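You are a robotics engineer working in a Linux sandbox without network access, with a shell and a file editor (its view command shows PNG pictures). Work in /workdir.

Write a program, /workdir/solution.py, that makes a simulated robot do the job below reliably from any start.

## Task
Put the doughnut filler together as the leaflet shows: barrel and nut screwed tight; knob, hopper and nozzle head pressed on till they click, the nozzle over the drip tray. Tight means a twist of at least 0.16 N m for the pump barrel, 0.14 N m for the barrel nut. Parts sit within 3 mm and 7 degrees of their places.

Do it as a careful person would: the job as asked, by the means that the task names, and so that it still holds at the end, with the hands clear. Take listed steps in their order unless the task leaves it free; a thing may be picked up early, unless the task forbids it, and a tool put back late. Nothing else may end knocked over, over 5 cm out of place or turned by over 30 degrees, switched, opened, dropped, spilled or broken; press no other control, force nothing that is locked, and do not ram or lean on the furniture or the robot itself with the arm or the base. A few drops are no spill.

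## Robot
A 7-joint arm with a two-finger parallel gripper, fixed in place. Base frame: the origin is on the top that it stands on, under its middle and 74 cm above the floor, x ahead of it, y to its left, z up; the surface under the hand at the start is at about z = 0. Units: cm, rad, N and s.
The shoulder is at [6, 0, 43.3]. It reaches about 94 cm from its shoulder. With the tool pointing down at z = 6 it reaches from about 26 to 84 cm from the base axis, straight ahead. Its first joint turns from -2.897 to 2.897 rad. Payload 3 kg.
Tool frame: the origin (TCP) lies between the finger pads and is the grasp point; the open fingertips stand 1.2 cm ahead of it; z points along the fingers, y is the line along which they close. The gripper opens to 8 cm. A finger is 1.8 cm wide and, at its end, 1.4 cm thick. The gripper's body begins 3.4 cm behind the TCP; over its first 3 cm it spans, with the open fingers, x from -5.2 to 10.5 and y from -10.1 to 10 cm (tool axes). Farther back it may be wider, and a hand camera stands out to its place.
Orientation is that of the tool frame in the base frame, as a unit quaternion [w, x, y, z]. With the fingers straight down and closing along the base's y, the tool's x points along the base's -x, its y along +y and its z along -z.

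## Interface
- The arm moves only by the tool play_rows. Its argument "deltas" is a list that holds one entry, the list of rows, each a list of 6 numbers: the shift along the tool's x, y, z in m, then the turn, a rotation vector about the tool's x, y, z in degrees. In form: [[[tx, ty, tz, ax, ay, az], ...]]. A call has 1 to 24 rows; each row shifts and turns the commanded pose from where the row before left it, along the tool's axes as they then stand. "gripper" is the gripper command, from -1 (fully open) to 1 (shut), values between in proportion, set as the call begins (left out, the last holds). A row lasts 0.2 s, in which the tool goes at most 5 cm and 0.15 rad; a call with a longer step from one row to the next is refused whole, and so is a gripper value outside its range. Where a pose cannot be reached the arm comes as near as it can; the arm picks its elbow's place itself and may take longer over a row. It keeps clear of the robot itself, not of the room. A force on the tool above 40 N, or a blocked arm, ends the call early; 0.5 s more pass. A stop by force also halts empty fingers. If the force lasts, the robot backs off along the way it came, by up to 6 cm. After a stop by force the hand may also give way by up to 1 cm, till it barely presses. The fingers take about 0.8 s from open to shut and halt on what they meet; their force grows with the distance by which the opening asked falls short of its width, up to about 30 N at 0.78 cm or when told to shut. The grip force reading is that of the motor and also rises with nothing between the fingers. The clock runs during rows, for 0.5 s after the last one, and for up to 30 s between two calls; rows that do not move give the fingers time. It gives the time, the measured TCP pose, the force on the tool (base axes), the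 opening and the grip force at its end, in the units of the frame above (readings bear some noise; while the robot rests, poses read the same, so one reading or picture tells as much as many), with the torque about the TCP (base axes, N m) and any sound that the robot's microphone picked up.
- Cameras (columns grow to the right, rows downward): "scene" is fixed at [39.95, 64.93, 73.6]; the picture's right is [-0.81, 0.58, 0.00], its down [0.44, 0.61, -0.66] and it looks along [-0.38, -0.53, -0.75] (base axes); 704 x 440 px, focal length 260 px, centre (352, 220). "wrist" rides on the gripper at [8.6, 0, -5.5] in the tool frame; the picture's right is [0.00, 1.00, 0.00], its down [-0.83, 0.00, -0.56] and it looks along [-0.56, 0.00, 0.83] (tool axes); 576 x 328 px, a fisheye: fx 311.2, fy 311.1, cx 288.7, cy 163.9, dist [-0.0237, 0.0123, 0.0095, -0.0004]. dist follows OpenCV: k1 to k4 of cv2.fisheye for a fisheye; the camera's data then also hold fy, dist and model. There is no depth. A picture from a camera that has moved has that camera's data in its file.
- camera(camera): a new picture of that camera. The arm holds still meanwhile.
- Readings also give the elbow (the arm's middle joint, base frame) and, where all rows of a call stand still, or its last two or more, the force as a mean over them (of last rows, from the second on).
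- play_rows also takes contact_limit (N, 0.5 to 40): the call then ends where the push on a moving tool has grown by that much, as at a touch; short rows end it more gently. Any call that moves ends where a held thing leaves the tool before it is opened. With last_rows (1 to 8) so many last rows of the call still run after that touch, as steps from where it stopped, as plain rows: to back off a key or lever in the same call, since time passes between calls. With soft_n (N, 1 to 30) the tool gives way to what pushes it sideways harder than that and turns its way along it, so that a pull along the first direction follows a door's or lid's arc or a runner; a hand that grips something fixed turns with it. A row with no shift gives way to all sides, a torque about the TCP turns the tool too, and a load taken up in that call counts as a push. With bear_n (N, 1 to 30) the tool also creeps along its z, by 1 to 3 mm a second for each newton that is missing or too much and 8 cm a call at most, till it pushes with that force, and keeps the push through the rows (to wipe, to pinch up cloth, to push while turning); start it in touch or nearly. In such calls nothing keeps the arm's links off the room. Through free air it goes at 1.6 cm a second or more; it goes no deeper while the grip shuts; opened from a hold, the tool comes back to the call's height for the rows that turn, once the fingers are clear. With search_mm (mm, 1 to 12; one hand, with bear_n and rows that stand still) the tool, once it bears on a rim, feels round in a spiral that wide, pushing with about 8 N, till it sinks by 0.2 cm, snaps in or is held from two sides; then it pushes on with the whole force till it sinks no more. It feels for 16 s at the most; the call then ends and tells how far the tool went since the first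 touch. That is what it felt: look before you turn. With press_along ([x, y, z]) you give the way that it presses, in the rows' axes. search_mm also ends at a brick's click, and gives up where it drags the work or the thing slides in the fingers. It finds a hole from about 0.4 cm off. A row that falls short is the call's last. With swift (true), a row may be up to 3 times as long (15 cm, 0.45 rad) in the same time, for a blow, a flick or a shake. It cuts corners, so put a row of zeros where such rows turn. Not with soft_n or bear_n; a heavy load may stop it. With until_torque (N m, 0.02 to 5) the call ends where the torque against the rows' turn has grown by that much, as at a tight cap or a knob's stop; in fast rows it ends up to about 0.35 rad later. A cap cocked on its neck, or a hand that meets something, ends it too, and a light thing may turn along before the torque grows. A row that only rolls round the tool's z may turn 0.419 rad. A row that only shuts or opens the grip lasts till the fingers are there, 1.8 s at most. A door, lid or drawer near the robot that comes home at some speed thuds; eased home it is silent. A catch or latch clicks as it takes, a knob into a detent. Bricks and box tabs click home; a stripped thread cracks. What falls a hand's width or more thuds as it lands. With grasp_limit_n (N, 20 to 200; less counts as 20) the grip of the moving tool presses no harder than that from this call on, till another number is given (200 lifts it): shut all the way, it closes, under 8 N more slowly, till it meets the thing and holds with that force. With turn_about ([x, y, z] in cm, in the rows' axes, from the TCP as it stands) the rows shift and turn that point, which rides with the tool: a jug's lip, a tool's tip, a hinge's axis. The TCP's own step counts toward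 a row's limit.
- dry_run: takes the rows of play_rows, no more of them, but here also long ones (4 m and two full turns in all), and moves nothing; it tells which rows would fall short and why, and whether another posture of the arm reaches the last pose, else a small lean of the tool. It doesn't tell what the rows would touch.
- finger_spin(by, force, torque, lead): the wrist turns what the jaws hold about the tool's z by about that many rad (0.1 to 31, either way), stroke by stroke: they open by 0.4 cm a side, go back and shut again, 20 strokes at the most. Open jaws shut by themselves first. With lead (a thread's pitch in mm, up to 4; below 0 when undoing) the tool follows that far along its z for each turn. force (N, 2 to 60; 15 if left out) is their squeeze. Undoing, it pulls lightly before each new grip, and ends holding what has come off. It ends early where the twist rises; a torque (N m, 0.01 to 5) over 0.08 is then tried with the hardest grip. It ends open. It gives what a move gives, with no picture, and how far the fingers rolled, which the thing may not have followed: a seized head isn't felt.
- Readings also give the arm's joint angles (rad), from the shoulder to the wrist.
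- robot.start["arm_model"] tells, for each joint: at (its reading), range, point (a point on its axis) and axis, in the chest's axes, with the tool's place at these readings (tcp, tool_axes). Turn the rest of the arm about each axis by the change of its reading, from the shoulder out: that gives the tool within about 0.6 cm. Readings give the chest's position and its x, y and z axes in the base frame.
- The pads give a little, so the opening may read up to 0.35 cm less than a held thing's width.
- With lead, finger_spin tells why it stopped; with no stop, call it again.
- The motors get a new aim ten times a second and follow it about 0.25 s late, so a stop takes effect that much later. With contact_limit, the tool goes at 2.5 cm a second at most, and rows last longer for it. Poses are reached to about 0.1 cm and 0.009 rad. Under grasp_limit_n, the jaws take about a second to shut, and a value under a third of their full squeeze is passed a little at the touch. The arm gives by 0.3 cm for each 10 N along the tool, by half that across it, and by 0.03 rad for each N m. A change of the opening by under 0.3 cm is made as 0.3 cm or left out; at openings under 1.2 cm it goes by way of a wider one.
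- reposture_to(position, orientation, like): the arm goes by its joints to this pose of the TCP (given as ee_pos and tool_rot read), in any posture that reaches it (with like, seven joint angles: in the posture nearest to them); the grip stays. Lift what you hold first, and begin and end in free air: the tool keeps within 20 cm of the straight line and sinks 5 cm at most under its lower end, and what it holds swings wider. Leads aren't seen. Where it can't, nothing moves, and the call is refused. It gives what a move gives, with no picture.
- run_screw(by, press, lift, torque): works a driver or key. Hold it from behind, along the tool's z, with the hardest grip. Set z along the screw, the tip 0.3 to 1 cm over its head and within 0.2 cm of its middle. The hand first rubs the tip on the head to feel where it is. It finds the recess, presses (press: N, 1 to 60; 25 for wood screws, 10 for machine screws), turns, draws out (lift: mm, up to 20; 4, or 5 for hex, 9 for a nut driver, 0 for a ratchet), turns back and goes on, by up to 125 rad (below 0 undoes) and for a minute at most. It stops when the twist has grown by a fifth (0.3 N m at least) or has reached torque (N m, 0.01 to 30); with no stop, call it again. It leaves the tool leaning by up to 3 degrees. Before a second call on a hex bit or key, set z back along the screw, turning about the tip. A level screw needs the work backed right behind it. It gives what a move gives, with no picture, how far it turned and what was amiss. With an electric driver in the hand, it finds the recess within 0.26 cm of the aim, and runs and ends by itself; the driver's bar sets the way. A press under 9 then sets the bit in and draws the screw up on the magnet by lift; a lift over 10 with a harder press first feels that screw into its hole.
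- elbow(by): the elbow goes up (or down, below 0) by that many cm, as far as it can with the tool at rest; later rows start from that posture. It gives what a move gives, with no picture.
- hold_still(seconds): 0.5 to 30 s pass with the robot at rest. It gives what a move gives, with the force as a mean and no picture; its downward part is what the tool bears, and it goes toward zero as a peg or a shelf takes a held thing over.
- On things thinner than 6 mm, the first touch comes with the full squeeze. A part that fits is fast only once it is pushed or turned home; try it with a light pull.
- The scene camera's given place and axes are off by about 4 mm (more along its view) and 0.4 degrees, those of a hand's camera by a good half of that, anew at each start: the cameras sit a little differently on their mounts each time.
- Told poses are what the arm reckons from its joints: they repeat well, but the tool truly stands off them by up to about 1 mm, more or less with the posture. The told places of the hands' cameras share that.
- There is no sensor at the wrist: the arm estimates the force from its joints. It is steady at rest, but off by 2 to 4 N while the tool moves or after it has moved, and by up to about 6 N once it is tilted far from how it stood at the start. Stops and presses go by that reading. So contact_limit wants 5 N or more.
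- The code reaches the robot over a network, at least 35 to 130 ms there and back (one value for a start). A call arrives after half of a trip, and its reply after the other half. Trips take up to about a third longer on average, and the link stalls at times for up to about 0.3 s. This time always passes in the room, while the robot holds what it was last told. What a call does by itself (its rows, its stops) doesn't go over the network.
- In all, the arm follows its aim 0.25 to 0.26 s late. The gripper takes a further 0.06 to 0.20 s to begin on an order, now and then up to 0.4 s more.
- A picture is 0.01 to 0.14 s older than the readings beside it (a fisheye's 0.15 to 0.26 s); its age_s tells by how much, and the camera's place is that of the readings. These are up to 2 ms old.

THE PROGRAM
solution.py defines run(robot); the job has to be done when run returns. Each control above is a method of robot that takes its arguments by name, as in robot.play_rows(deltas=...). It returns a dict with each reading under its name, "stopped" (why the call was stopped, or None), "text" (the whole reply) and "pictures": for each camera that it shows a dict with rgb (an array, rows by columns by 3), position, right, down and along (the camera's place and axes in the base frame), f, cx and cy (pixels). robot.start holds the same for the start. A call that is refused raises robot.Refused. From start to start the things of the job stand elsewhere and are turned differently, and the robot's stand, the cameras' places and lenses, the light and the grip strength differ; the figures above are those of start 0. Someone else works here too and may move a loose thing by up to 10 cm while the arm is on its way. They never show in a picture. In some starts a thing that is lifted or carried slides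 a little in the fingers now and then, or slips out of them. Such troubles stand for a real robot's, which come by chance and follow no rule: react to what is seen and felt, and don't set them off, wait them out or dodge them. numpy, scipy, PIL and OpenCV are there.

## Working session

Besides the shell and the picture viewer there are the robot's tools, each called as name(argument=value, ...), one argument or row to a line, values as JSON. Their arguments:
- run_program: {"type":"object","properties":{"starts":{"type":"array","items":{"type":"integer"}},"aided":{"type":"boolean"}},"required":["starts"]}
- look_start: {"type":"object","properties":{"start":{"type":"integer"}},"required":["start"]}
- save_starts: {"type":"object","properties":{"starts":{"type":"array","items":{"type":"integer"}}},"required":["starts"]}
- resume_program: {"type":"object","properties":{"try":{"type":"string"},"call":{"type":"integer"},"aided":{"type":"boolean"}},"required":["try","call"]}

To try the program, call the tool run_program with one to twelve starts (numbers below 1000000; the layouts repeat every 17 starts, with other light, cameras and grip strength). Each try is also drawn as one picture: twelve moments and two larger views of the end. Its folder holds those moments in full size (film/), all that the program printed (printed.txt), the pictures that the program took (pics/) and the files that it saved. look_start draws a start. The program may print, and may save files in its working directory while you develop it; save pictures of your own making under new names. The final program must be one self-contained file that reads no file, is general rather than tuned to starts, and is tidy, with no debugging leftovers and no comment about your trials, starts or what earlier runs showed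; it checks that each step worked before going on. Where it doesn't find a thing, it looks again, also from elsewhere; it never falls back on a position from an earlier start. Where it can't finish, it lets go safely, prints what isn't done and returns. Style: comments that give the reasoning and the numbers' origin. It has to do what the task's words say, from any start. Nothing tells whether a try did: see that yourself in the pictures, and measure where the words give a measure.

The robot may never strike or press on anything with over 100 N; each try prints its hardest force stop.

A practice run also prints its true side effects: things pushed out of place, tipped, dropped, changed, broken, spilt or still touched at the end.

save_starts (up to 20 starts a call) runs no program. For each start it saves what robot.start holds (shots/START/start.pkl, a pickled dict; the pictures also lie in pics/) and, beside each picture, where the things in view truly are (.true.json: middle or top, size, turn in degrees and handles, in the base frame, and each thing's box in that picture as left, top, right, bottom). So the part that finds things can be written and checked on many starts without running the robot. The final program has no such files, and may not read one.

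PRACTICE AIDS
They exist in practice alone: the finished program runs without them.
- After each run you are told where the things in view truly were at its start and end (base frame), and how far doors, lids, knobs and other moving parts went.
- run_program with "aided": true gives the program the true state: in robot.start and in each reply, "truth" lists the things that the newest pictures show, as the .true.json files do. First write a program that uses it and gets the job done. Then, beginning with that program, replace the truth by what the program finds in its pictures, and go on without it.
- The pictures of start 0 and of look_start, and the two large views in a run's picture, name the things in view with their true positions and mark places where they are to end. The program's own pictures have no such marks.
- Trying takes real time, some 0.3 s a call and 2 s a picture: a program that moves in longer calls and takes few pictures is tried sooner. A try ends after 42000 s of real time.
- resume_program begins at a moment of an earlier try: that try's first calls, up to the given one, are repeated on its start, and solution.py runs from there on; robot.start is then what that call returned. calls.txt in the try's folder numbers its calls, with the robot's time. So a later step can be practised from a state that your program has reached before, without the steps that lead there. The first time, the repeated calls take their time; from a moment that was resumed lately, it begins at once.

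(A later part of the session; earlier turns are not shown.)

run_program(
  starts=[506,507,508,509,510,511,512,513,514,515,516],
)

```text
start 506: the program ran to its end; ended at 1220 s after 631 calls; force stops 1, the hardest at 40 N; side effects: none; picture: runs/073_start506/film.png
truly, at the start (base frame, cm): filler base middle [49.0, -3.3, 3.7], turned -144.0 degrees; valve middle [41.4, 8.4, 1.8], turned 160.0 degrees; seal ring middle [76.7, -2.9, 0.5], turned -22.0 degrees; valve middle [32.2, -13.6, 2.3], turned 159.0 degrees; seal ring middle [59.5, 38.4, 1.0], turned -119.0 degrees; hopper lid middle [25.9, -30.9, 2.2], turned -132.0 degrees; spring middle [15.0, -39.8, 2.6], turned 149.0 degrees; piston middle [21.4, 8.4, 4.5], turned -117.0 degrees; dose ring middle [24.7, -19.9, 1.1], turned 67.0 degrees; hopper middle [84.2, 34.7, 3.9], turned -147.0 degrees; nozzle head middle [66.4, 18.9, 2.8], turned -11.0 degrees; pump barrel middle [15.8, -25.9, 2.5], turned -101.0 degrees; barrel nut middle [3.2, -31.2, 0.8], turned -7.0 degrees; pump knob middle [70.2, 3.5, 1.5], turned -139.0 degrees; drying mat middle [63.9, 26.8, 0.3], turned -119.0 degrees
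truly, at the end (base frame, cm): filler base middle [49.0, -3.3, 3.7], turned -144.0 degrees; seal ring middle [43.1, -12.0, 5.7], turned -130.0 degrees; seal ring middle [58.3, -1.1, 5.7], turned -173.0 degrees; hopper lid middle [58.2, -1.0, 18.1], turned 129.0 degrees; spring middle [49.6, -7.2, 9.0], turned 126.0 degrees; piston middle [49.6, -7.2, 16.0], turned 115.0 degrees; dose ring middle [49.6, -7.2, 14.9], turned 18.0 degrees; hopper middle [58.2, -1.0, 11.6], turned 150.0 degrees; nozzle head middle [41.4, -9.6, 8.4], turned -143.0 degrees; pump barrel middle [49.6, -7.2, 9.5], turned -99.0 degrees; barrel nut middle [49.6, -7.2, 13.5], turned 58.0 degrees; pump knob middle [49.6, -7.2, 21.0], turned 122.0 degrees; drying mat middle [63.9, 26.8, 0.3], turned -119.0 degrees; leaflet middle [44.9, -39.8, 13.3], turned -136.0 degrees
seal ring: it slipped out of the fingers
hopper: it slipped out of the fingers
The filler is put together.

start 507: the program ran to its end; ended at 1275 s after 655 calls; force stops 1, the hardest at 86 N; side effects: none; picture: runs/073_start507/film.png
truly, at the start (base frame, cm): filler base middle [21.9, 23.3, 3.7], turned -45.0 degrees; valve middle [16.7, 8.0, 1.8], turned -57.0 degrees; seal ring middle [-9.9, 60.1, 0.5], turned -128.0 degrees; valve middle [41.3, 23.9, 1.8], turned 45.0 degrees; seal ring middle [-19.7, 44.9, 0.5], turned -168.0 degrees; hopper lid middle [39.9, 9.8, 2.2], turned 164.0 degrees; spring middle [21.3, 40.5, 2.6], turned 124.0 degrees; piston middle [47.6, -17.8, 4.5], turned 64.0 degrees; dose ring middle [35.5, -1.0, 1.1], turned -46.0 degrees; hopper middle [7.8, 59.0, 6.0], turned -64.0 degrees; nozzle head middle [34.2, 30.2, 2.3], turned 66.0 degrees; pump barrel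 middle [18.1, -9.8, 2.0], turned 59.0 degrees; barrel nut middle [46.5, -1.0, 1.3], turned -49.0 degrees; pump knob middle [35.7, 42.3, 1.5], turned 165.0 degrees; leaflet middle [60.4, 26.3, 13.3], turned -45.0 degrees; drying mat middle [44.9, 3.9, 0.3], turned -45.0 degrees
truly, at the end (base frame, cm): filler base middle [21.9, 23.3, 3.7], turned -45.0 degrees; seal ring middle [18.2, 32.1, 5.7], turned 113.0 degrees; seal ring middle [31.4, 18.9, 5.7], turned -45.0 degrees; hopper lid middle [18.1, 32.0, 18.1], turned -121.0 degrees; piston middle [25.7, 24.5, 16.0], turned 154.0 degrees; dose ring middle [25.7, 24.5, 14.9], turned -16.0 degrees; hopper middle [18.2, 32.0, 11.6], turned 56.0 degrees; nozzle head middle [29.3, 16.9, 8.4], turned -46.0 degrees; pump barrel middle [25.7, 24.5, 9.5], turned 75.0 degrees; barrel nut middle [25.7, 24.5, 13.5], turned -4.0 degrees; pump knob middle [25.7, 24.5, 21.0], turned 90.0 degrees; drying mat middle [2.5, 46.3, 0.3], turned -45.0 degrees; leaflet middle [60.4, 26.3, 13.3], turned -45.0 degrees
seal ring: it slipped out of the fingers
The filler is put together.

start 508: the program ran to its end; ended at 1264 s after 638 calls; force stops 0; side effects: none; picture: runs/073_start508/film.png
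truly, at the start (base frame, cm): filler base middle [33.9, 7.5, 3.7], turned -43.0 degrees; valve middle [25.6, 25.3, 2.3], turned -53.0 degrees; seal ring middle [1.1, 46.6, 0.5], turned -126.0 degrees; valve middle [50.4, 18.8, 1.8], turned 3.0 degrees; seal ring middle [8.6, 37.6, 1.0], turned -41.0 degrees; hopper lid middle [67.5, -9.5, 2.2], turned -45.0 degrees; spring middle [54.5, 6.5, 1.2], turned -135.0 degrees; piston middle [42.8, 16.7, 4.5], turned -124.0 degrees; dose ring middle [46.3, -34.9, 0.6], turned -69.0 degrees; hopper middle [22.9, 44.5, 6.0], turned -81.0 degrees; nozzle head middle [45.5, 26.5, 2.3], turned 132.0 degrees; pump barrel middle [45.9, -9.5, 2.5], turned -5.0 degrees; barrel nut middle [76.3, -19.8, 0.8], turned 180.0 degrees; pump knob middle [17.0, 28.3, 2.0], turned -45.0 degrees; leaflet middle [78.2, 7.6, 13.3], turned -42.0 degrees; drying mat middle [59.0, -10.3, 0.3], turned -45.0 degrees
truly, at the end (base frame, cm): filler base middle [34.0, 7.5, 3.7], turned -43.0 degrees; seal ring middle [43.6, 3.4, 5.7], turned -63.0 degrees; seal ring middle [30.0, 16.1, 5.7], turned -113.0 degrees; hopper lid middle [29.9, 16.0, 18.1], turned 17.0 degrees; spring middle [37.7, 9.0, 9.0], turned -30.0 degrees; piston middle [37.7, 8.8, 16.0], turned -122.0 degrees; dose ring middle [37.7, 8.8, 14.9], turned -6.0 degrees; hopper middle [29.9, 16.1, 11.6], turned -167.0 degrees; nozzle head middle [41.6, 1.3, 8.4], turned -43.0 degrees; pump barrel middle [37.7, 8.8, 9.5], turned -163.0 degrees; barrel nut middle [37.7, 8.8, 13.5], turned -50.0 degrees; pump knob middle [37.7, 8.8, 21.0], turned -133.0 degrees; drying mat middle [16.6, 32.2, 0.3], turned -45.0 degrees
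spring: it is no longer where it was seen
spring: it slipped out of the fingers
The filler is put together.

start 509: the program ran to its end; ended at 1578 s after 826 calls; force stops 0; side effects: none; picture: runs/073_start509/film.png
truly, at the start (base frame, cm): filler base middle [34.2, 9.5, 3.7], turned -49.0 degrees; valve middle [39.2, 35.6, 1.8], turned 42.0 degrees; seal ring middle [9.9, 25.5, 1.0], turned -45.0 degrees; valve middle [42.8, -4.7, 0.8], turned 39.0 degrees; seal ring middle [-4.7, 24.9, 0.5], turned 149.0 degrees; hopper lid middle [73.2, -18.4, 2.0], turned -25.0 degrees; spring middle [56.4, 6.6, 2.6], turned -173.0 degrees; piston middle [47.2, -33.8, 4.5], turned -100.0 degrees; dose ring middle [40.2, -16.7, 0.6], turned -128.0 degrees; hopper middle [5.4, 46.1, 3.9], turned 93.0 degrees; nozzle head middle [28.0, 46.4, 2.2], turned 125.0 degrees; pump barrel middle [51.6, -9.0, 2.5], turned 48.0 degrees; barrel nut middle [63.3, -8.9, 1.3], turned -66.0 degrees; pump knob middle [25.2, -3.8, 1.5], turned -88.0 degrees; leaflet middle [74.5, 12.3, 13.3], turned -45.0 degrees; drying mat middle [59.7, -9.6, 0.3], turned -51.0 degrees
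truly, at the end (base frame, cm): filler base middle [34.3, 9.5, 3.7], turned -49.0 degrees; seal ring middle [31.1, 18.4, 5.7], turned -92.0 degrees; seal ring middle [43.4, 4.4, 5.7], turned -65.0 degrees; hopper lid middle [31.1, 18.4, 18.1], turned -107.0 degrees; piston middle [38.1, 10.4, 16.0], turned -45.0 degrees; dose ring middle [38.1, 10.4, 14.9], turned -88.0 degrees; hopper middle [31.1, 18.4, 11.6], turned 173.0 degrees; nozzle head middle [41.2, 2.5, 8.4], turned -49.0 degrees; barrel nut middle [38.1, 10.4, 13.5], turned -58.0 degrees; pump knob middle [38.1, 10.4, 21.0], turned -90.0 degrees; drying mat middle [16.6, 32.2, 0.3], turned -45.0 degrees
valve: it slipped out of the fingers
pump barrel: it is no longer where it was seen
pump barrel: it is no longer where it was seen
The filler is put together.

start 510: the program ran to its end; ended at 1736 s after 711 calls; force stops 0; side effects: none; picture: runs/073_start510/film.png
truly, at the start (base frame, cm): filler base middle [29.6, 12.7, 3.7], turned -89.0 degrees; valve middle [44.1, 26.5, 1.8], turned -100.0 degrees; seal ring middle [35.6, 40.0, 1.0], turned 20.0 degrees; valve middle [43.8, 0.7, 1.8], turned 179.0 degrees; seal ring middle [19.8, 51.6, 1.0], turned -80.0 degrees; hopper lid middle [33.6, -19.9, 2.2], turned -157.0 degrees; spring middle [16.1, -27.4, 2.6], turned 137.0 degrees; piston middle [23.7, -26.2, 5.0], turned 27.0 degrees; dose ring middle [16.4, 9.0, 0.6], turned -38.0 degrees; hopper middle [34.2, 56.0, 6.0], turned -93.0 degrees; nozzle head middle [43.1, 14.7, 2.3], turned 166.0 degrees; pump barrel middle [46.7, -9.8, 2.4], turned -22.0 degrees; barrel nut middle [32.3, -37.9, 0.8], turned -85.0 degrees; pump knob middle [50.6, 17.0, 1.5],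 turned -158.0 degrees; drying mat middle [30.5, 45.3, 0.3], turned -80.0 degrees
truly, at the end (base frame, cm): filler base middle [29.6, 12.7, 3.7], turned -89.0 degrees; valve middle [33.2, 2.9, 7.0], turned -175.0 degrees; seal ring middle [33.1, 21.6, 5.7], turned 49.0 degrees; valve middle [33.1, 21.5, 7.0], turned -151.0 degrees; seal ring middle [33.2, 3.0, 5.7], turned -5.0 degrees; hopper lid middle [40.8, -24.5, 2.2], turned -157.0 degrees; spring middle [33.2, 10.9, 9.0], turned -102.0 degrees; piston middle [33.2, 10.9, 16.0], turned 101.0 degrees; dose ring middle [16.4, 9.0, 0.6], turned -38.0 degrees; hopper middle [34.2, 56.0, 6.0], turned -93.0 degrees; nozzle head middle [52.0, 35.2, 2.3], turned -1.0 degrees; pump barrel middle [33.1, 10.9, 9.5], turned -73.0 degrees; barrel nut middle [33.1, 10.9, 13.5], turned -27.0 degrees; pump knob middle [50.6, 17.0, 1.5], turned -158.0 degrees; drying mat middle [34.4, -19.1, 0.3], turned -90.0 degrees; drying mat middle [30.5, 45.3, 0.3], turned -80.0 degrees
dose ring: there is no way to take hold of it
dose ring: there is no way to take hold of it
dose ring: there is no way to take hold of it
dose ring: there is no way to take hold of it
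dose ring: there is no way to take hold of it
dose ring: there is no way to take hold of it
dose ring: there is no way to take hold of it
dose ring: there is no way to take hold of it
dose ring: there is no way to take hold of it
dose ring: there is no way to take hold of it
dose ring: there is no way to take hold of it
dose ring: there is no way to take hold of it
Not fitted: dose ring, pump knob, hopper, nozzle head, hopper lid

start 511: the program ran to its end; ended at 1061 s after 556 calls; force stops 0; side effects: none; picture: runs/073_start511/film.png
truly, at the start (base frame, cm): filler base middle [37.2, 9.3, 3.7], turned -42.0 degrees; valve middle [37.8, -9.3, 1.8], turned -63.0 degrees; seal ring middle [11.0, 47.9, 1.0], turned -73.0 degrees; valve middle [68.2, -14.4, 2.3], turned -46.0 degrees; seal ring middle [3.4, 34.6, 1.0], turned -42.0 degrees; hopper lid middle [63.7, -22.6, 2.2], turned -116.0 degrees; spring middle [49.4, 17.8, 2.6], turned -30.0 degrees; piston middle [60.2, -6.7, 5.0], turned -25.0 degrees; dose ring middle [45.9, -7.3, 1.1], turned 141.0 degrees; hopper middle [22.2, 40.9, 6.0], turned 137.0 degrees; nozzle head middle [32.8, 38.9, 2.8], turned 133.0 degrees; pump barrel middle [40.5, -34.5, 2.0], turned -39.0 degrees; barrel nut middle [49.2, -17.7, 1.2], turned 120.0 degrees; pump knob middle [20.5, 1.5, 1.5], turned -142.0 degrees; drying mat middle [15.7, 36.3, 0.3], turned -42.0 degrees
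truly, at the end (base frame, cm): filler base middle [37.2, 9.3, 3.7], turned -42.0 degrees; seal ring middle [46.9, 5.4, 5.7], turned -101.0 degrees; seal ring middle [33.1, 17.8, 5.7], turned -101.0 degrees; hopper lid middle [32.9, 17.7, 18.1], turned -98.0 degrees; spring middle [40.9, 10.6, 9.0], turned -114.0 degrees; piston middle [40.9, 10.7, 16.0], turned 67.0 degrees; dose ring middle [40.9, 10.7, 14.9], turned 145.0 degrees; hopper middle [33.0, 17.8, 11.6], turned -160.0 degrees; nozzle head middle [44.9, 3.3, 8.4], turned -43.0 degrees; pump barrel middle [40.9, 10.7, 9.5], turned -177.0 degrees; barrel nut middle [40.9, 10.7, 13.5], turned 106.0 degrees; pump knob middle [40.9, 10.7, 21.0], turned -50.0 degrees; drying mat middle [15.7, 36.3, 0.3], turned -42.0 degrees
The filler is put together.

start 512: the program ran to its end; ended at 1858 s after 931 calls; force stops 0; side effects: none; picture: runs/073_start512/film.png
truly, at the start (base frame, cm): filler base middle [37.0, 2.6, 3.7], turned -38.0 degrees; valve middle [43.4, 28.6, 1.8], turned -175.0 degrees; seal ring middle [24.1, 21.0, 1.0], turned 142.0 degrees; valve middle [43.0, -24.1, 2.3], turned 74.0 degrees; seal ring middle [30.3, 25.2, 1.0], turned -141.0 degrees; hopper lid middle [65.6, -30.4, 2.2], turned 74.0 degrees; spring middle [22.9, -11.4, 2.6], turned -10.0 degrees; piston middle [32.6, -17.2, 4.5], turned -104.0 degrees; dose ring middle [58.6, -21.4, 1.1], turned -83.0 degrees; hopper middle [21.9, 35.3, 6.0], turned 56.0 degrees; nozzle head middle [-5.8, 29.8, 2.3], turned -161.0 degrees; pump barrel middle [44.1, 15.3, 2.0], turned -58.0 degrees; barrel nut middle [54.1, -11.5, 1.3], turned -16.0 degrees; pump knob middle [11.3, 29.7, 2.0], turned 66.0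 degrees; leaflet middle [73.5, 3.7, 13.3], turned -44.0 degrees; drying mat middle [58.2, -20.9, 0.3], turned -30.0 degrees
truly, at the end (base frame, cm): filler base middle [37.0, 2.5, 3.7], turned -38.0 degrees; seal ring middle [32.2, 10.7, 5.7], turned 179.0 degrees; seal ring middle [47.0, -0.7, 5.7], turned 180.0 degrees; hopper lid middle [32.2, 10.7, 18.1], turned -70.0 degrees; piston middle [40.6, 4.2, 16.0], turned -128.0 degrees; dose ring middle [40.6, 4.2, 14.9], turned -33.0 degrees; hopper middle [32.2, 10.7, 11.6], turned -25.0 degrees; nozzle head middle [45.2, -2.9, 8.4], turned -36.0 degrees; pump barrel middle [40.6, 4.2, 9.5], turned -24.0 degrees; barrel nut middle [40.6, 4.2, 13.5], turned -13.0 degrees; pump knob middle [40.6, 4.2, 21.0], turned -167.0 degrees; drying mat middle [16.2, 24.2, 0.3], turned -45.0 degrees
pump barrel: it is no longer where it was seen
piston: it slipped out of the fingers
nozzle head: it slipped out of the fingers
The filler is put together.

start 513: the program ran to its end; ended at 1057 s after 521 calls; force stops 0; side effects: none; picture: runs/073_start513/film.png
truly, at the start (base frame, cm): filler base middle [38.2, 3.6, 3.7], turned -54.0 degrees; valve middle [42.0, 18.7, 1.8], turned -143.0 degrees; seal ring middle [8.4, 38.8, 0.8], turned 121.0 degrees; valve middle [72.2, -25.8, 1.8], turned 176.0 degrees; seal ring middle [39.2, 33.1, 0.5], turned 56.0 degrees; hopper lid middle [76.8, -16.5, 2.2], turned -154.0 degrees; spring middle [47.9, 21.0, 2.6], turned -156.0 degrees; piston middle [29.7, -13.7, 4.5], turned 114.0 degrees; dose ring middle [52.9, -24.0, 1.0], turned -67.0 degrees; hopper middle [50.5, 36.5, 5.5], turned -36.0 degrees; nozzle head middle [21.1, 34.7,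 2.8], turned -146.0 degrees; pump barrel middle [62.2, -16.5, 2.5], turned 40.0 degrees; barrel nut middle [54.2, -13.0, 1.3], turned -21.0 degrees; pump knob middle [24.1, 46.8, 1.5], turned 36.0 degrees; leaflet middle [79.4, 6.4, 13.3], turned -46.0 degrees
truly, at the end (base frame, cm): filler base middle [38.2, 3.5, 3.7], turned -54.0 degrees; seal ring middle [46.9, -2.4, 5.7], turned 134.0 degrees; seal ring middle [36.0, 12.7, 5.7], turned -116.0 degrees; hopper lid middle [36.0, 12.7, 18.1], turned -73.0 degrees; spring middle [42.3, 4.0, 9.0], turned -88.0 degrees; piston middle [42.2, 4.1, 16.0], turned 165.0 degrees; dose ring middle [42.1, 4.1, 14.9], turned -135.0 degrees; hopper middle [35.9, 12.7, 11.6], turned 134.0 degrees; nozzle head middle [44.6, -4.0, 8.4], turned -53.0 degrees; pump barrel middle [42.1, 4.1, 9.5], turned -39.0 degrees; barrel nut middle [42.1, 4.1, 13.5], turned -6.0 degrees; pump knob middle [42.2, 4.1, 21.0], turned -2.0 degrees; drying mat middle [16.6, 27.7, 0.3], turned -53.0 degrees
The filler is put together.

start 514: the program ran to its end; ended at 1361 s after 686 calls; force stops 0; side effects: none; picture: runs/073_start514/film.png
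truly, at the start (base frame, cm): filler base middle [34.0, 9.1, 3.7], turned -41.0 degrees; valve middle [13.7, 51.7, 0.8], turned 46.0 degrees; seal ring middle [9.9, 25.5, 1.0], turned -45.0 degrees; valve middle [58.6, -4.6, 2.3], turned -163.0 degrees; seal ring middle [-2.9, 38.6, 0.5], turned 132.0 degrees; hopper lid middle [73.3, -12.4, 2.2], turned -156.0 degrees; spring middle [50.6, 16.9, 2.6], turned 22.0 degrees; piston middle [64.4, -7.4, 5.0], turned -162.0 degrees; dose ring middle [28.8, -17.7, 0.6], turned 10.0 degrees; hopper middle [25.2, 37.3, 6.0], turned -51.0 degrees; nozzle head middle [40.4, 23.5, 2.3], turned 59.0 degrees; pump barrel middle [54.7, 0.2, 2.5], turned 32.0 degrees; barrel nut middle [34.9, -26.3, 0.8], turned -86.0 degrees; pump knob middle [17.0, 43.3, 2.0], turned -170.0 degrees; leaflet middle [74.5, 12.3, 13.3], turned -45.0 degrees; drying mat middle [16.6, 32.2, 0.3], turned -45.0 degrees
truly, at the end (base frame, cm): filler base middle [34.0, 9.1, 3.7], turned -41.0 degrees; seal ring middle [29.8, 17.5, 5.7], turned -117.0 degrees; seal ring middle [43.8, 5.2, 5.7], turned 48.0 degrees; hopper lid middle [29.7, 17.5, 18.1], turned -167.0 degrees; spring middle [37.7, 10.6, 9.0], turned -154.0 degrees; piston middle [37.7, 10.5, 16.0], turned -143.0 degrees; dose ring middle [37.7, 10.5, 14.9], turned 73.0 degrees; hopper middle [29.7, 17.5, 11.6], turned -90.0 degrees; nozzle head middle [41.8, 3.1, 8.5], turned -41.0 degrees; pump barrel middle [37.7, 10.5, 9.5], turned 179.0 degrees; barrel nut middle [37.7, 10.5, 13.5], turned -26.0 degrees; pump knob middle [37.7, 10.5, 21.0], turned 97.0 degrees; drying mat middle [16.6, 32.2, 0.3], turned -45.0 degrees
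The filler is put together.

start 515: the program ran to its end; ended at 1223 s after 613 calls; force stops 0; side effects: none; picture: runs/073_start515/film.png
truly, at the start (base frame, cm): filler base middle [32.1, 19.5, 3.7], turned -86.0 degrees; valve middle [37.2, 49.1, 2.3], turned -150.0 degrees; seal ring middle [32.0, 39.0, 1.0], turned 60.0 degrees; valve middle [30.3, -18.2, 2.3], turned -47.0 degrees; seal ring middle [52.0, 47.8, 0.5], turned 132.0 degrees; hopper lid middle [41.7, -10.4, 2.2], turned -176.0 degrees; spring middle [22.2, -26.6, 2.6], turned -128.0 degrees; piston middle [28.4, 0.6, 5.0], turned 131.0 degrees; dose ring middle [17.5, 14.2, 0.6], turned 148.0 degrees; hopper middle [37.1, 59.7, 6.0], turned 109.0 degrees; nozzle head middle [51.6, 37.2, 2.3], turned -81.0 degrees; pump barrel middle [26.9, -8.7, 2.5], turned 33.0 degrees; barrel nut middle [44.3, -20.9, 1.3], turned -126.0 degrees; pump knob middle [48.8, 29.2, 1.5], turned 128.0 degrees; drying mat middle [34.5, -9.0, 0.3], turned -90.0 degrees; leaflet middle [60.2, -0.4, 13.3], turned -93.0 degrees
truly, at the end (base frame, cm): filler base middle [32.1, 19.5, 3.7], turned -86.0 degrees; seal ring middle [36.3, 10.0, 5.7], turned 19.0 degrees; seal ring middle [35.1, 28.5, 5.7], turned 162.0 degrees; hopper lid middle [35.0, 28.5, 18.1], turned 172.0 degrees; piston middle [35.7, 17.9, 16.0], turned 149.0 degrees; dose ring middle [35.8, 17.9, 14.9], turned -162.0 degrees; hopper middle [35.0, 28.5, 11.6], turned -31.0 degrees; nozzle head middle [33.4, 9.7, 8.4], turned -86.0 degrees; barrel nut middle [35.7, 17.9, 13.5], turned 25.0 degrees; pump knob middle [35.7, 17.9, 21.0], turned 102.0 degrees; drying mat middle [26.3, 48.3, 0.3], turned -87.0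 degrees; leaflet middle [60.2, -0.4, 13.3], turned -93.0 degrees; drying mat middle [34.5, -9.0, 0.3], turned -90.0 degrees
seal ring: it is not seen in its place
The filler is put together.

start 516: the program ran to its end; ended at 1264 s after 630 calls; force stops 0; side effects: none; picture: runs/073_start516/film.png
truly, at the start (base frame, cm): filler base middle [43.8, -3.5, 3.7], turned 140.0 degrees; valve middle [47.8, 14.5, 1.8], turned -116.0 degrees; seal ring middle [17.0, 11.3, 1.0], turned -45.0 degrees; valve middle [71.5, -9.7, 0.8], turned -51.0 degrees; seal ring middle [6.3, 28.4, 0.5], turned -62.0 degrees; hopper lid middle [79.7, -29.7, 2.2], turned 101.0 degrees; spring middle [56.6, -49.0, 2.6], turned -159.0 degrees; piston middle [38.4, -16.3, 4.5], turned -35.0 degrees; dose ring middle [65.7, -34.6, 1.1], turned 149.0 degrees; hopper middle [35.0, 32.4, 3.8], turned -82.0 degrees; nozzle head middle [32.3, 16.8, 2.8], turned -55.0 degrees; pump barrel middle [64.4, -9.7, 2.0], turned 123.0 degrees; barrel nut middle [41.9, -25.1, 0.8], turned -81.0 degrees; pump knob middle [33.0, -11.9, 1.5], turned -40.0 degrees; drying mat middle [23.7, 18.0, 0.3], turned -45.0 degrees
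truly, at the end (base frame, cm): filler base middle [43.8, -3.5, 3.7], turned 140.0 degrees; seal ring middle [34.1, 0.3, 5.7], turned 170.0 degrees; seal ring middle [48.3, -11.8, 5.7], turned -162.0 degrees; hopper lid middle [48.1, -11.8, 18.1], turned -87.0 degrees; spring middle [40.2, -4.9, 9.0], turned -125.0 degrees; piston middle [40.2, -4.9, 16.0], turned 45.0 degrees; dose ring middle [40.2, -4.9, 14.9], turned -10.0 degrees; hopper middle [48.2, -11.8, 11.6], turned 77.0 degrees; nozzle head middle [35.8, 2.4, 8.4], turned 141.0 degrees; pump barrel middle [40.1, -5.0, 9.5], turned 138.0 degrees; barrel nut middle [40.1, -5.0, 13.5], turned -50.0 degrees; pump knob middle [40.2, -4.9, 21.0], turned 69.0 degrees; drying mat middle [68.1, -28.7, 0.3], turned -43.0 degrees; leaflet middle [84.8, -6.2, 13.3], turned -46.0 degrees
seal ring: it is no longer in the fingers
The filler is put together.
```

View /workdir/runs/073_start510/film.png

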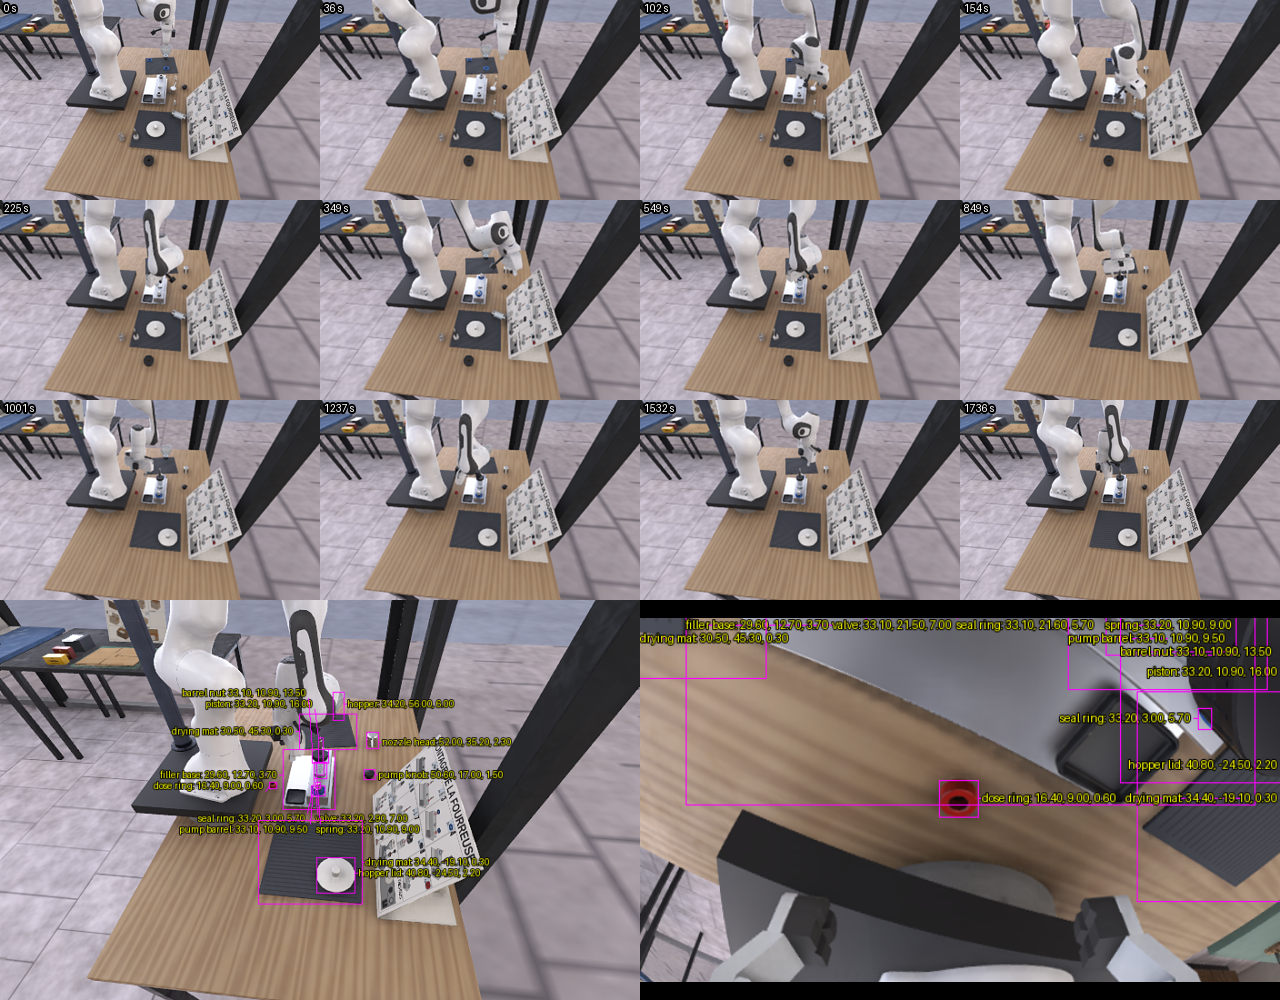

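```bash
cd /workdir; ls runs/073_start507 | head; ls runs/073_start507/pics | wc -l; head -5 runs/073_start507/calls.txt | cut -c1-300; grep -n -i -E "stop|force" runs/073_start507/calls.txt | head -5 | cut -c1-250; wc -l dev/src/*.py; cat cl; cat pv
```

```text
calls.txt
film
film.png
pics
printed.txt
solution.py
368
1 0.8 s play_rows
2 4.0 s reposture_to
3 4.1 s camera
4 6.0 s reposture_to
5 6.1 s camera
   112 dev/src/a_head.py
    80 dev/src/b_kin.py
   176 dev/src/c_view.py
   215 dev/src/d_shapes.py
    96 dev/src/e_fit.py
   234 dev/src/f_find.py
   207 dev/src/g_room.py
   129 dev/src/h_arm.py
   233 dev/src/i_place.py
   174 dev/src/j_grip.py
   446 dev/src/k_job.py
  2102 total
#!/usr/bin/env python3
import sys,glob
d=sorted(glob.glob('/workdir/runs/'+sys.argv[1]+'*'))[-1]; a,b=int(sys.argv[2]),int(sys.argv[3]); t0=0; out=[]
for l in open(d+'/calls.txt'):
    w=l.split(); n=int(w[0]); t=float(w[1])
    if a<=n<=b: out.append((f'[{n}]' if n%10==0 else '')+{'play_rows':'p','reposture_to':'R','camera':'c','finger_spin':'S'}.get(w[3],w[3])+('' if w[3]=='camera' else f'{t-t0:.1f}'))
    t0=t
print(' '.join(out))
#!/usr/bin/env python3
"""pv RUN call... : pictures by call number -> a.png"""
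import sys,glob,json,os
from PIL import Image
d=sorted(glob.glob('/workdir/runs/'+sys.argv[1]+'*'))[-1]
cs=[int(l.split()[0]) for l in open(d+'/calls.txt') if l.split()[3]=='camera']
fs=sorted(glob.glob(d+'/pics/*_wrist.png'),key=lambda f:int(os.path.basename(f).split('_')[0]))
print(len(cs),len(fs)); fs=fs[len(fs)-len(cs):]
ns=[int(x) for x in sys.argv[2:]]; im=Image.new('RGB',(432*min(3,len(ns)),246*((len(ns)+2)//3)))
for i,n in enumerate(ns):
    n=min(cs,key=lambda c:abs(c-n)); f=fs[cs.index(n)]; j=json.load(open(f[:-3]+'json')); print(n,[round(x) for x in j['position']],[round(x,1) for x in j['along']])
    im.paste(Image.open(f).resize((432,246)),(432*(i%3),246*(i//3)))
if os.path.exists('/workdir/a.png'): os.remove('/workdir/a.png')
im.save('/workdir/a.png')
```

```bash
cd /workdir && cat dev/src/g_room.py dev/src/j_grip.py
```

```text
# ------------------------------------------------------------ keeping clear

class Thing:
    """Something in the room; its pose is None while it is lost."""

    def __init__(self, shape, pose=None, loose=True):
        self.shape, self.pose, self.loose = shape, pose, loose
        self.leads = []     # places where it may be, not yet looked at closely
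        self.astray = False     # it may have fallen, and lie anyhow, even on the filler
        self.missed_at = np.inf     # its middle when it last seemed to be gone

    @property
    def middle(self):
        return self.pose.place(self.shape.middle)


Held = namedtuple("Held", "shape pose")     # the pose is in the tool frame
# A way down from top by near (3 cm off) to tool, and the arm's posture at the top.
Approach = namedtuple("Approach", "cost tool near top posture")
NO_APPROACH = Approach(np.inf, None, None, None, None)

# The tallest part is 11.5 cm high on a mat, so above this height a moved part cannot be struck.
SAFE_HEIGHT = 12.5
AMPLE = 3.0     # more room than this is worth nothing
# Capsules (link, end, end, radius) round the arm, measured in the scene camera's pictures.
ARM_CAPSULES = [(0, (0, -6, 0), (0, 6, 0), 6.0), (1, (0, 0, -30), (0, 0, -18), 6.0),
                (1, (0, 7, -18), (0, 7.5, 0), 5.0), (2, (0, 0, 0), (-8.8, 0, 0), 5.5),
                (3, (0, 0, -14), (0, 0, -25), 4.8)]


def crowding(gap):
    """The cost of having only this much room."""
    return np.inf if gap < 0.15 else 1.5 / gap - 1.5 / AMPLE


class Room:
    """Plans the arm's moves between the given things."""

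    def __init__(self, arm, table, things, work=None):
        """work: a point; the fittings on the upright line through it are meant to be touched."""
        self.kinematics, self.failed, self.table, self.work = arm.kinematics, arm.failed, table, work
        self.steps = [(t.pose, piece.ends) for t in things if t.shape in (MAT, BASE)
                      for piece in t.shape.pieces if isinstance(piece, Block)]
        self.safe_height = max([SAFE_HEIGHT] + [STUB_TOP + t.shape.height + 1 for t in things if t.astray])
        solid = [t for t in things if t.shape is not MAT]
        self.points = np.vstack([t.pose.place(t.shape.cloud) for t in solid])
        # The robot keeps 0.8 cm off its own stand by itself, and would fall short of a nearer pose.
        # The leaflet is placed only from afar and is easily nudged: its top gets 1.3 cm more room.
        self.margin = np.concatenate([0.8 * (t.shape is STAND) + 0.05 * t.shape.cloud[:, 2] * (t.shape is LEAFLET)
                                      for t in solid])
        if work is not None:
            keep = (np.linalg.norm((self.points - work)[:, :2], axis=1) > 2.8) | (self.points[:, 2] < DECK + 0.1)
            self.points, self.margin = self.points[keep], self.margin[keep]
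        self.tree = cKDTree(self.points)

    def around(self, point, radius):
        near = self.tree.query_ball_point(point, radius + AMPLE + 1, return_sorted=False)
        return self.points[near], self.margin[near]

    def ground(self, points):
        """The height of the table, mat or base under the points."""
        height = np.zeros(points.shape[:-1])
        for pose, (low, high) in self.steps:
            local = pose.local(points)[..., :2]
            height = np.maximum(height, high[2] * ((local > low[:2] - 0.15) & (local < high[:2] + 0.15)).all(-1))
        return height

    def free_spots(self, near):
        """Level places with room round them, in easy reach; the best first."""
        spots = grid([-50, -70], [75, 70], 2.0).reshape(-1, 3)
        out = np.linalg.norm((spots - self.kinematics.shoulder)[:, :2], axis=1)
        ground = self.ground(spots[:, None] + 5 * heading(spaced(0, 2 * np.pi, 0.4)))
        room = np.minimum(cKDTree(self.points[:, :2]).query(spots[:, :2])[0], self.table.room(spots) - 6)
        merit = np.minimum(room, 13) - 0.3 * np.maximum(np.abs(out - 50), 8)
        merit -= 0.04 * np.linalg.norm(spots - near, axis=1)
        merit[(np.ptp(ground, axis=1) > 0) | (room < 7) | (out < 33) | (out > 72)] = -np.inf
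        while merit.max() > -np.inf:
            i = merit.argmax()
            yield spots[i] + EZ * ground[i, 0]
            merit[np.linalg.norm(spots - spots[i], axis=1) < 8] = -np.inf

    def wall_gap(self, points):
        """Walls and windows begin some 4 cm beyond the table, except where the robot stands."""
        out = np.linalg.norm((points - self.kinematics.shoulder)[..., :2], axis=-1)
        return np.maximum(self.table.room(points) + 3, 34 - out).min()

    def hand_gap(self, tool, width, held=None):
        fingers = finger_boxes(width)
        corners = tool.place(np.vstack([BODY_CORNERS, *box_corners(fingers)]))
        body, tips = slice(len(BODY_CORNERS)), slice(len(BODY_CORNERS), None)
        # Only the fingertips may come near the ground; it is known well, so their gap counts more.
        ground = self.ground(corners)
        height = corners[:, 2] - ground
        gap = min(AMPLE, height[body].min(), 0.8 + 10 * height[tips].min(), self.wall_gap(corners))
        if gap > 0:
            points, margin = self.around(tool.place([0, 0, -7]), 13.5)
            local = tool.local(points)
            near = (np.abs(local[:, 0]) < 4) & (points[:, 2] > min(ground[tips].max() + 0.1, corners[:, 2].min()))
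            gap = (body_gaps(local) - margin).min(initial=gap)
            gap = (box_gaps(local[near], fingers) - margin[near]).min(initial=gap)
        if held and gap > 0:
            pose = tool @ held.pose
            points, margin = self.around(pose.place(held.shape.middle), held.shape.reach)
            gap = (held.shape.tree.query(pose.local(points))[0] - margin).min(initial=gap)
        return gap

    def arm_gap(self, q):
        links, gap = self.kinematics.links(q), AMPLE
        for link, *ends, radius in ARM_CAPSULES:
            a, b = ends = links[link].place(ends)
            points, margin = self.around((a + b) / 2, np.linalg.norm(b - a) / 2 + radius)
            along = np.clip((points - a) @ (b - a) / ((b - a) @ (b - a)), 0, 1)
            gaps = np.linalg.norm(points - a - along[:, None] * (b - a), axis=1) - margin
            gap = min(gap, gaps.min(initial=min(ends[:, 2].min(), self.wall_gap(ends))) - radius)
        return gap

    @staticmethod
    def lowest(tool, held=None):
        """The height of the lowest point of the hand and its load."""
        low = tool.place(np.vstack([BODY_CORNERS, *box_corners(finger_boxes(8))]))[:, 2].min()
        return min(low, (tool @ held.pose).place(held.shape.cloud)[:, 2].min()) if held else low

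    def approach(self, tool, width, least, held=None, limit=np.inf, entry=EZ):
        """The best way down to a tool pose: from the safe height, else from least cm above it.

        The last 3 cm come from the direction entry; beside the robot's plate the rest slants off it.
        """
        outward = (tool.p - np.clip(tool.p, *PLATE.ends)) * [1, 1, 0]
        slant = 0.4 * unit(outward) * (np.linalg.norm(outward) < 4.5 and tool.p[2] < DECK)

        def raised(rise):
            return tool.shifted(entry * min(rise, 3) + (EZ + slant) * max(0, rise - 3))

        most = max(least, self.safe_height - self.lowest(tool, held) + 3 * (1 - entry[2]))
        risk = 4.0 * sum(np.less(tool.gap(pose), (1.5, 0.4)).all() for pose in self.failed)
        tight = 0.0
        for rise in np.arange(0, most + 0.1, 3.0):
            tight = max(tight, crowding(self.hand_gap(raised(rise), width)))
            if risk + tight >= limit:
                return NO_APPROACH
        best = NO_APPROACH
        for rise in np.linspace(most, least, 1 + int((most - least + 2) / 3)):
            cost = risk + tight + 0.3 * (most - rise)
            if cost >= min(limit, best.cost):
                break
            q, strain = self.kinematics.postures([raised(rise), raised(rise / 2), tool])
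            if cost + strain < min(limit, best.cost):
                cost += strain + crowding(min(self.arm_gap(q[0]), self.arm_gap(q[2])))
                if cost < best.cost:
                    best = Approach(cost, tool, raised(3), raised(rise), q[0])
        return best

    def sweep_cost(self, start, end, width, held, setting_out):
        """The risk of a move on which the joints turn evenly: little room, too low or too high.

        An arm that sets out from what seems too tight a place may go wherever the room grows.
        """
        length = np.abs(end - start) @ [60, 60, 45, 50, 25, 25, 12]     # levers in cm
        cost, gone, stride, before, widest = 0.0, 0.0, 0.0, None, np.inf
        while gone < length and cost < np.inf:
            q = start + (end - start) * gone / length
            tool = self.kinematics.tool(q)
            low = self.lowest(tool, held)
            gap = min(self.hand_gap(tool, width, held), self.arm_gap(q), low - 0.5)
            if before:
                cost += stride * crowding(max(gap, 0.3) if gap > widest - 0.1 else gap)
                cost += 0.3 * max(0, self.safe_height - 0.7 - low) * np.linalg.norm((tool.p - before.p)[:2])
                if held:        # a part that falls from high up bounces far
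                    cost += 0.002 * stride * max(0, low - self.safe_height)
                widest = max(widest, gap)
            elif setting_out:
                widest = gap
            before, stride = tool, 1 + max(gap, 0)      # too short for a corner to be passed unseen
            gone += stride
        return cost

    def route(self, start, end, width, held):
        """Postures that lead from start to end, by way of higher ones where that is safer."""
        nodes = [start, end]
        for q in (start, end):
            tool = self.kinematics.tool(q)
            # An easy posture with the hand pointing down, 38 cm out from the shoulder and 40 cm up.
            nodes.append(np.array([bearing(tool.p - self.kinematics.shoulder), -0.45, 0, 2.65, 0, 0.94, q[6]]))
            if abs(q[4]) > 1.5:     # a wrist that is turned over needs more height to turn back
                nodes.append(np.r_[nodes[-1][0], -0.3, 0, 2.2, q[4:]])
            inward = unit((self.table.pose.p - tool.p) * [1, 1, 0])
            for shift in (5 * EZ, 12 * EZ, 20 * EZ, 12 * (EZ + inward)):
                raised, strain = self.kinematics.nearest(q, tool.shifted(shift))
                if np.linalg.norm(raised - q) + 0.1 * strain < 2:
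                    nodes.append(raised)
        queue, reached = [(0.0, True, [0])], set()
        while queue:
            cost, checked, path = heapq.heappop(queue)
            if path[-1] in reached or cost == np.inf:
                continue
            if not checked:     # a leg's risk is worked out only once it matters
                risk = self.sweep_cost(nodes[path[-2]], nodes[path[-1]], width, held, len(path) == 2)
                heapq.heappush(queue, (cost + risk, True, path))
            elif path[-1] == 1:
                return [nodes[i] for i in path[1:]]
            else:
                reached.add(path[-1])
                for i, q in enumerate(nodes):
                    heapq.heappush(queue, (cost + 1 + np.abs(q - nodes[path[-1]]).max(), False, path + [i]))
        raise OutOfReach("there is no clear way for the arm")


# ------------------------------------------------------------ choosing grips

# The tool's pose is in the part's frame. In a tight place the open jaws are set askew or to one
# side, and push the part into line as they shut.
Grip = namedtuple("Grip", "cost tool width opening lean skew aside")
Plan = namedtuple("Plan", "cost grip pick place goal")
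NO_PLAN = Plan(np.inf, None, None, None, None)
PAD = 0.9       # half the side of a finger pad, whose middle lies 0.3 cm ahead of the TCP


def grips(shape, tips, sides=(), frames=(Pose(),), reluctance=0.0):
    """Grips across a part, from above with the fingertips down at the height tips.

    A fallen part is taken at one of the heights sides, by a hand that leans further from its axis.
    The jaws close along the y of each of the frames.
    """
    # Each: cost, lean, shift of the pads away from the axis, their height, skew.
    holds = [(2.5 * abs(lean) + 6 * up, lean, 0.0, tips + up + PAD * (np.cos(lean) + abs(np.sin(lean))), 0.0)
             for lean in np.radians([0, 10, -10, 20, -20, 30, -30, -37, -41, -46]) for up in (0.0, 0.35)]
    if sides and not shape.symmetric:       # the same from below, for a part that is upside down
        holds += [(cost + 7, np.pi - lean, 0.0, shape.height - height, 0.0) for cost, lean, _, height, _ in holds[::2]]
    # Gripping with the pads' far corners keeps them off the table beside a thin part.
    holds += [(1 + 2.5 * abs(lean) + back + rank + 8 * abs(skew), lean, np.sign(lean) * back, height, skew)
              for lean in np.radians([35, 43, 50, 58, 70, 90, -58, -70, -90, 110, -110, 122, -122, 135, -135, 180])
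              for rank, height in enumerate(sides) for back in (0.0, 0.6)
              for skew in ((0.0, 0.7, -0.7) if shape in (VALVE, BARREL, SPRING, PISTON) else (0.0,))]
    found = []
    for (cost, lean, back, height, skew), frame in product(holds, frames):
        tool = frame @ Pose([-back, 0, height], hand_axes(0, lean)) @ Pose([0, 0, -0.3])
        points = tool.local(shape.cloud)
        between = points[(np.abs(points - [0, 0, 0.3]) < [PAD, 3, PAD]).all(1), 1]
        width = max(np.ptp(between), 0.3) if len(between) else 8.0      # the hopper's wall is 3 mm thick
        span = width / np.cos(skew) + 2 * PAD * abs(np.tan(skew))
        if span < 7 and min(body_gaps(points).min(), box_gaps(points, finger_boxes(width + 0.9)).min()) > 0.25:
            settings = [(0.0, min(8.0, span + 1.8), 0.0), (2.0, span + 0.9, 0.0)]
            if shape is not HOPPER and not skew and (shape.height < 2 or 0.9 < abs(lean) < 2.2):    # cannot topple
                settings += [(6.0, 8.0, side * (3.4 - span / 2)) for side in (1, -1)]
            found += [Grip(reluctance + cost + extra, tool, width, opening, lean, skew, aside)
                      for extra, opening, aside in settings]
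    return found


def end_to_end(tips, height):
    """A way to hold a lying part by two faces round this height, for want of room across it."""
    return tips, [], [Pose(EZ * height, turn(EZ * np.pi / 2) @ turn(EX * roll)) for roll in (np.pi / 2, -np.pi / 2)], 4


BESIDE_SPOUT = [Pose(R=turn(EZ * sign * yaw))
                for yaw in np.radians([90, 68, 112, 47, 133, 20, 160]) for sign in (1, -1)]
ON_SPOUT = [Pose([0, -3.6, 3.6], turn(EY * roll) @ turn(EZ * yaw))
            for roll, yaw in product([np.pi / 2, -np.pi / 2], repeat=2)]
# The hopper is held by its wall. Its neck and the nozzle's spout serve to lift them out of a bad place.
GRIPS = {shape: sorted([grip for way in ways for grip in grips(shape, *way)], key=lambda grip: grip.cost)
         for shape, *ways in [
             (VALVE, (2.45, [3.3, 2.6, 0.8]), end_to_end(-0.5, 1.8)),
             (SEAL, (0.17, [0.45])),
             (BARREL, (6.0, [6.8, 3.5, 8.0, 0.6])),
             (SPRING, (3.6, [4.3, 2.5]), end_to_end(-0.8, 2.55)),
             (PISTON, (5.6, [6.6, 4.0, 1.0]), end_to_end(0.83, 0.97)),
             (NUT, (0.25, [0.8]), end_to_end(0.8, 0.8)),
             (DOSE, (0.2, [0.6]), end_to_end(-0.5, 0.6)),
             (KNOB, (1.0, [1.9]), end_to_end(-0.3, 1.45)),
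             (HOPPER, (9.0, [9.8], [Pose(EY * 4.9), Pose(EY * -4.9)]), (0.4, [1.3], [Pose()], 6)),
             (NOZZLE, (2.0, [2.6, 1.4], BESIDE_SPOUT), (-PAD, [], ON_SPOUT, 12)),
             (LID, (1.5,))]}


def goes_on(shape, grip):
    """Whether a part held so can go onto the filler."""
    if grip.skew or grip.aside:     # its place in the fingers is then not known well enough
        return False
    if shape is NUT:        # in any other grip the palm would land on the piston rod
        return -0.85 < grip.lean < -0.7
    return shape not in (VALVE, SPRING, PISTON) or grip.tool.p[2] > 3       # their lower ends go into holes


def turned_about(pose, axis, point):
    return [pose.turned(turn(axis * angle), point) for angle in np.arange(24) * np.pi / 12]


def lookalikes(shape, pose):
    """The poses of a round part that differ only by a turn about its axis; two have their y level."""
    if not shape.round:
        return [pose]
    if 0.01 < pose.tilt < np.pi - 0.01:
        level = unit(np.cross(EZ, pose.axis))
        pose = Pose(pose.p, np.stack([np.cross(level, pose.axis), level, pose.axis], 1))
    poses = turned_about(pose, pose.axis, pose.p)
    if shape.symmetric:
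        poses += [p @ Pose(2 * shape.middle, turn(EY * np.pi)) for p in poses]
    return poses


def best_approach(room, tools, width, least, held=None, limit=np.inf, entry=EZ):
    best = NO_APPROACH
    for tool in tools:
        if tool.axis[2] < -0.3:
            way = room.approach(tool, width, least, held, min(limit, best.cost), entry)
            best = way if way.cost < best.cost else best
    return best


def pick_approach(shape, room, poses, grip, limit):
    tools = [pose @ grip.tool @ Pose(EY * grip.aside) for pose in poses]
    if grip.skew or grip.aside:
        tools = [tool.turned(turn(EZ * grip.skew), tool.p) for tool in tools if abs(tool.R[2, 1]) < 0.1]
    entry = poses[0].axis if grip.width < 0.5 else EZ       # a wall is reached through the mouth
    return best_approach(room, tools, grip.opening, 4, Held(shape, grip.tool.inverse), limit, entry)


def pick_cost(thing, room, limit=np.inf):
    """How hard it is to take hold of a part at all, up to a limit."""
    least, starts = limit, lookalikes(thing.shape, thing.pose)
    for grip in GRIPS[thing.shape]:
        if grip.cost < least:
            least = min(least, grip.cost + pick_approach(thing.shape, room, starts, grip, least - grip.cost).cost)
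    return least


def plan_move(shape, room, pose, goal_room, goals, least, limit=np.inf):
    """The cheapest way to take a part from pose to one of the goals, going least cm straight down."""
    best, starts = NO_PLAN, lookalikes(shape, pose)
    for grip in GRIPS[shape]:
        left = min(limit, best.cost) - grip.cost
        if left <= 0:
            break
        if goal_room.work is not None and not goes_on(shape, grip):
            continue
        held = Held(shape, grip.tool.inverse)
        pick = pick_approach(shape, room, starts, grip, left)
        if pick.cost < left:
            tools = [p @ grip.tool for p in goals]
            place = best_approach(goal_room, tools, grip.width + 1, least, held, left - pick.cost)
            if pick.cost + place.cost < left:
                best = Plan(grip.cost + pick.cost + place.cost, grip, pick, place, place.tool @ held.pose)
    return best


# For pushing, the hand may be turned any way and lean by up to 40 degrees to any side.
PUSHING = [turn(heading(side) * lean) @ hand_axes(yaw) for lean, step in ((0.0, 7.0), (0.35, 1.0), (0.7, 0.6))
           for side in spaced(0, 2 * np.pi, step) for yaw in spaced(0, 2 * np.pi, 0.4)]


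def plan_push(thing, room, whole_room):
    """How the shut fingers can slide a part to where it is easier to grip: their way down, and their stroke.

    The whole room has the part in it, the other has not.
    """
    points, tips = thing.pose.place(thing.shape.cloud), np.vstack(box_corners(finger_boxes(0)))
    foot = np.array([*thing.middle[:2], points[:, 2].min()])
    core = 0.6 * points + 0.4 * thing.middle    # the part may graze things, but not run into them
    least, best = np.inf, (NO_APPROACH, None)
    for length, way in product((4, 8, 14), heading(spaced(0, 2 * np.pi, 0.2))):
        track = core + way * np.arange(1, length + 2)[:, None, None]
        if (room.tree.query(track)[0].min() < 0.2 or room.table.room(track[-1]).min() < 6
                or room.ground(track).max() > foot[2] + 0.3):
            continue
        cost = 0.3 * length + pick_cost(Thing(thing.shape, thing.pose.shifted(way * length)), room, least)
        # The fingertips reach 1.7 cm from their middle. They come down 0.8 cm short of anything
        # in their lane, but may slide past or over all except the part's bulk.
        ahead, beside = (points - foot) @ way, np.abs((points - foot) @ np.cross(EZ, way))
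        first, bulk = ahead[beside < 1.7].min(), ahead[(beside < 0.4) & (points[:, 2] > thing.middle[2])].min()
        start, stroke = foot + way * (first - 2.5), way * (bulk - first + 1 + length)
        start[2] = max(foot[2], room.ground(start)) + 0.25
        for R in PUSHING:
            if cost < least:
                tool = Pose(start - 1.2 * R[:, 2] * [1, 1, 0] - EZ * (tips @ R[2]).min(), R)
                down = whole_room.approach(tool, 0, 4, limit=least - cost)
                if down.cost < least - cost and all(room.approach(tool.shifted(stroke * share), 0, 4, limit=10).tool
                                                    for share in (1, 0.6, 0.3)):
                    least, best = cost + down.cost, (down, stroke)
    return best
```

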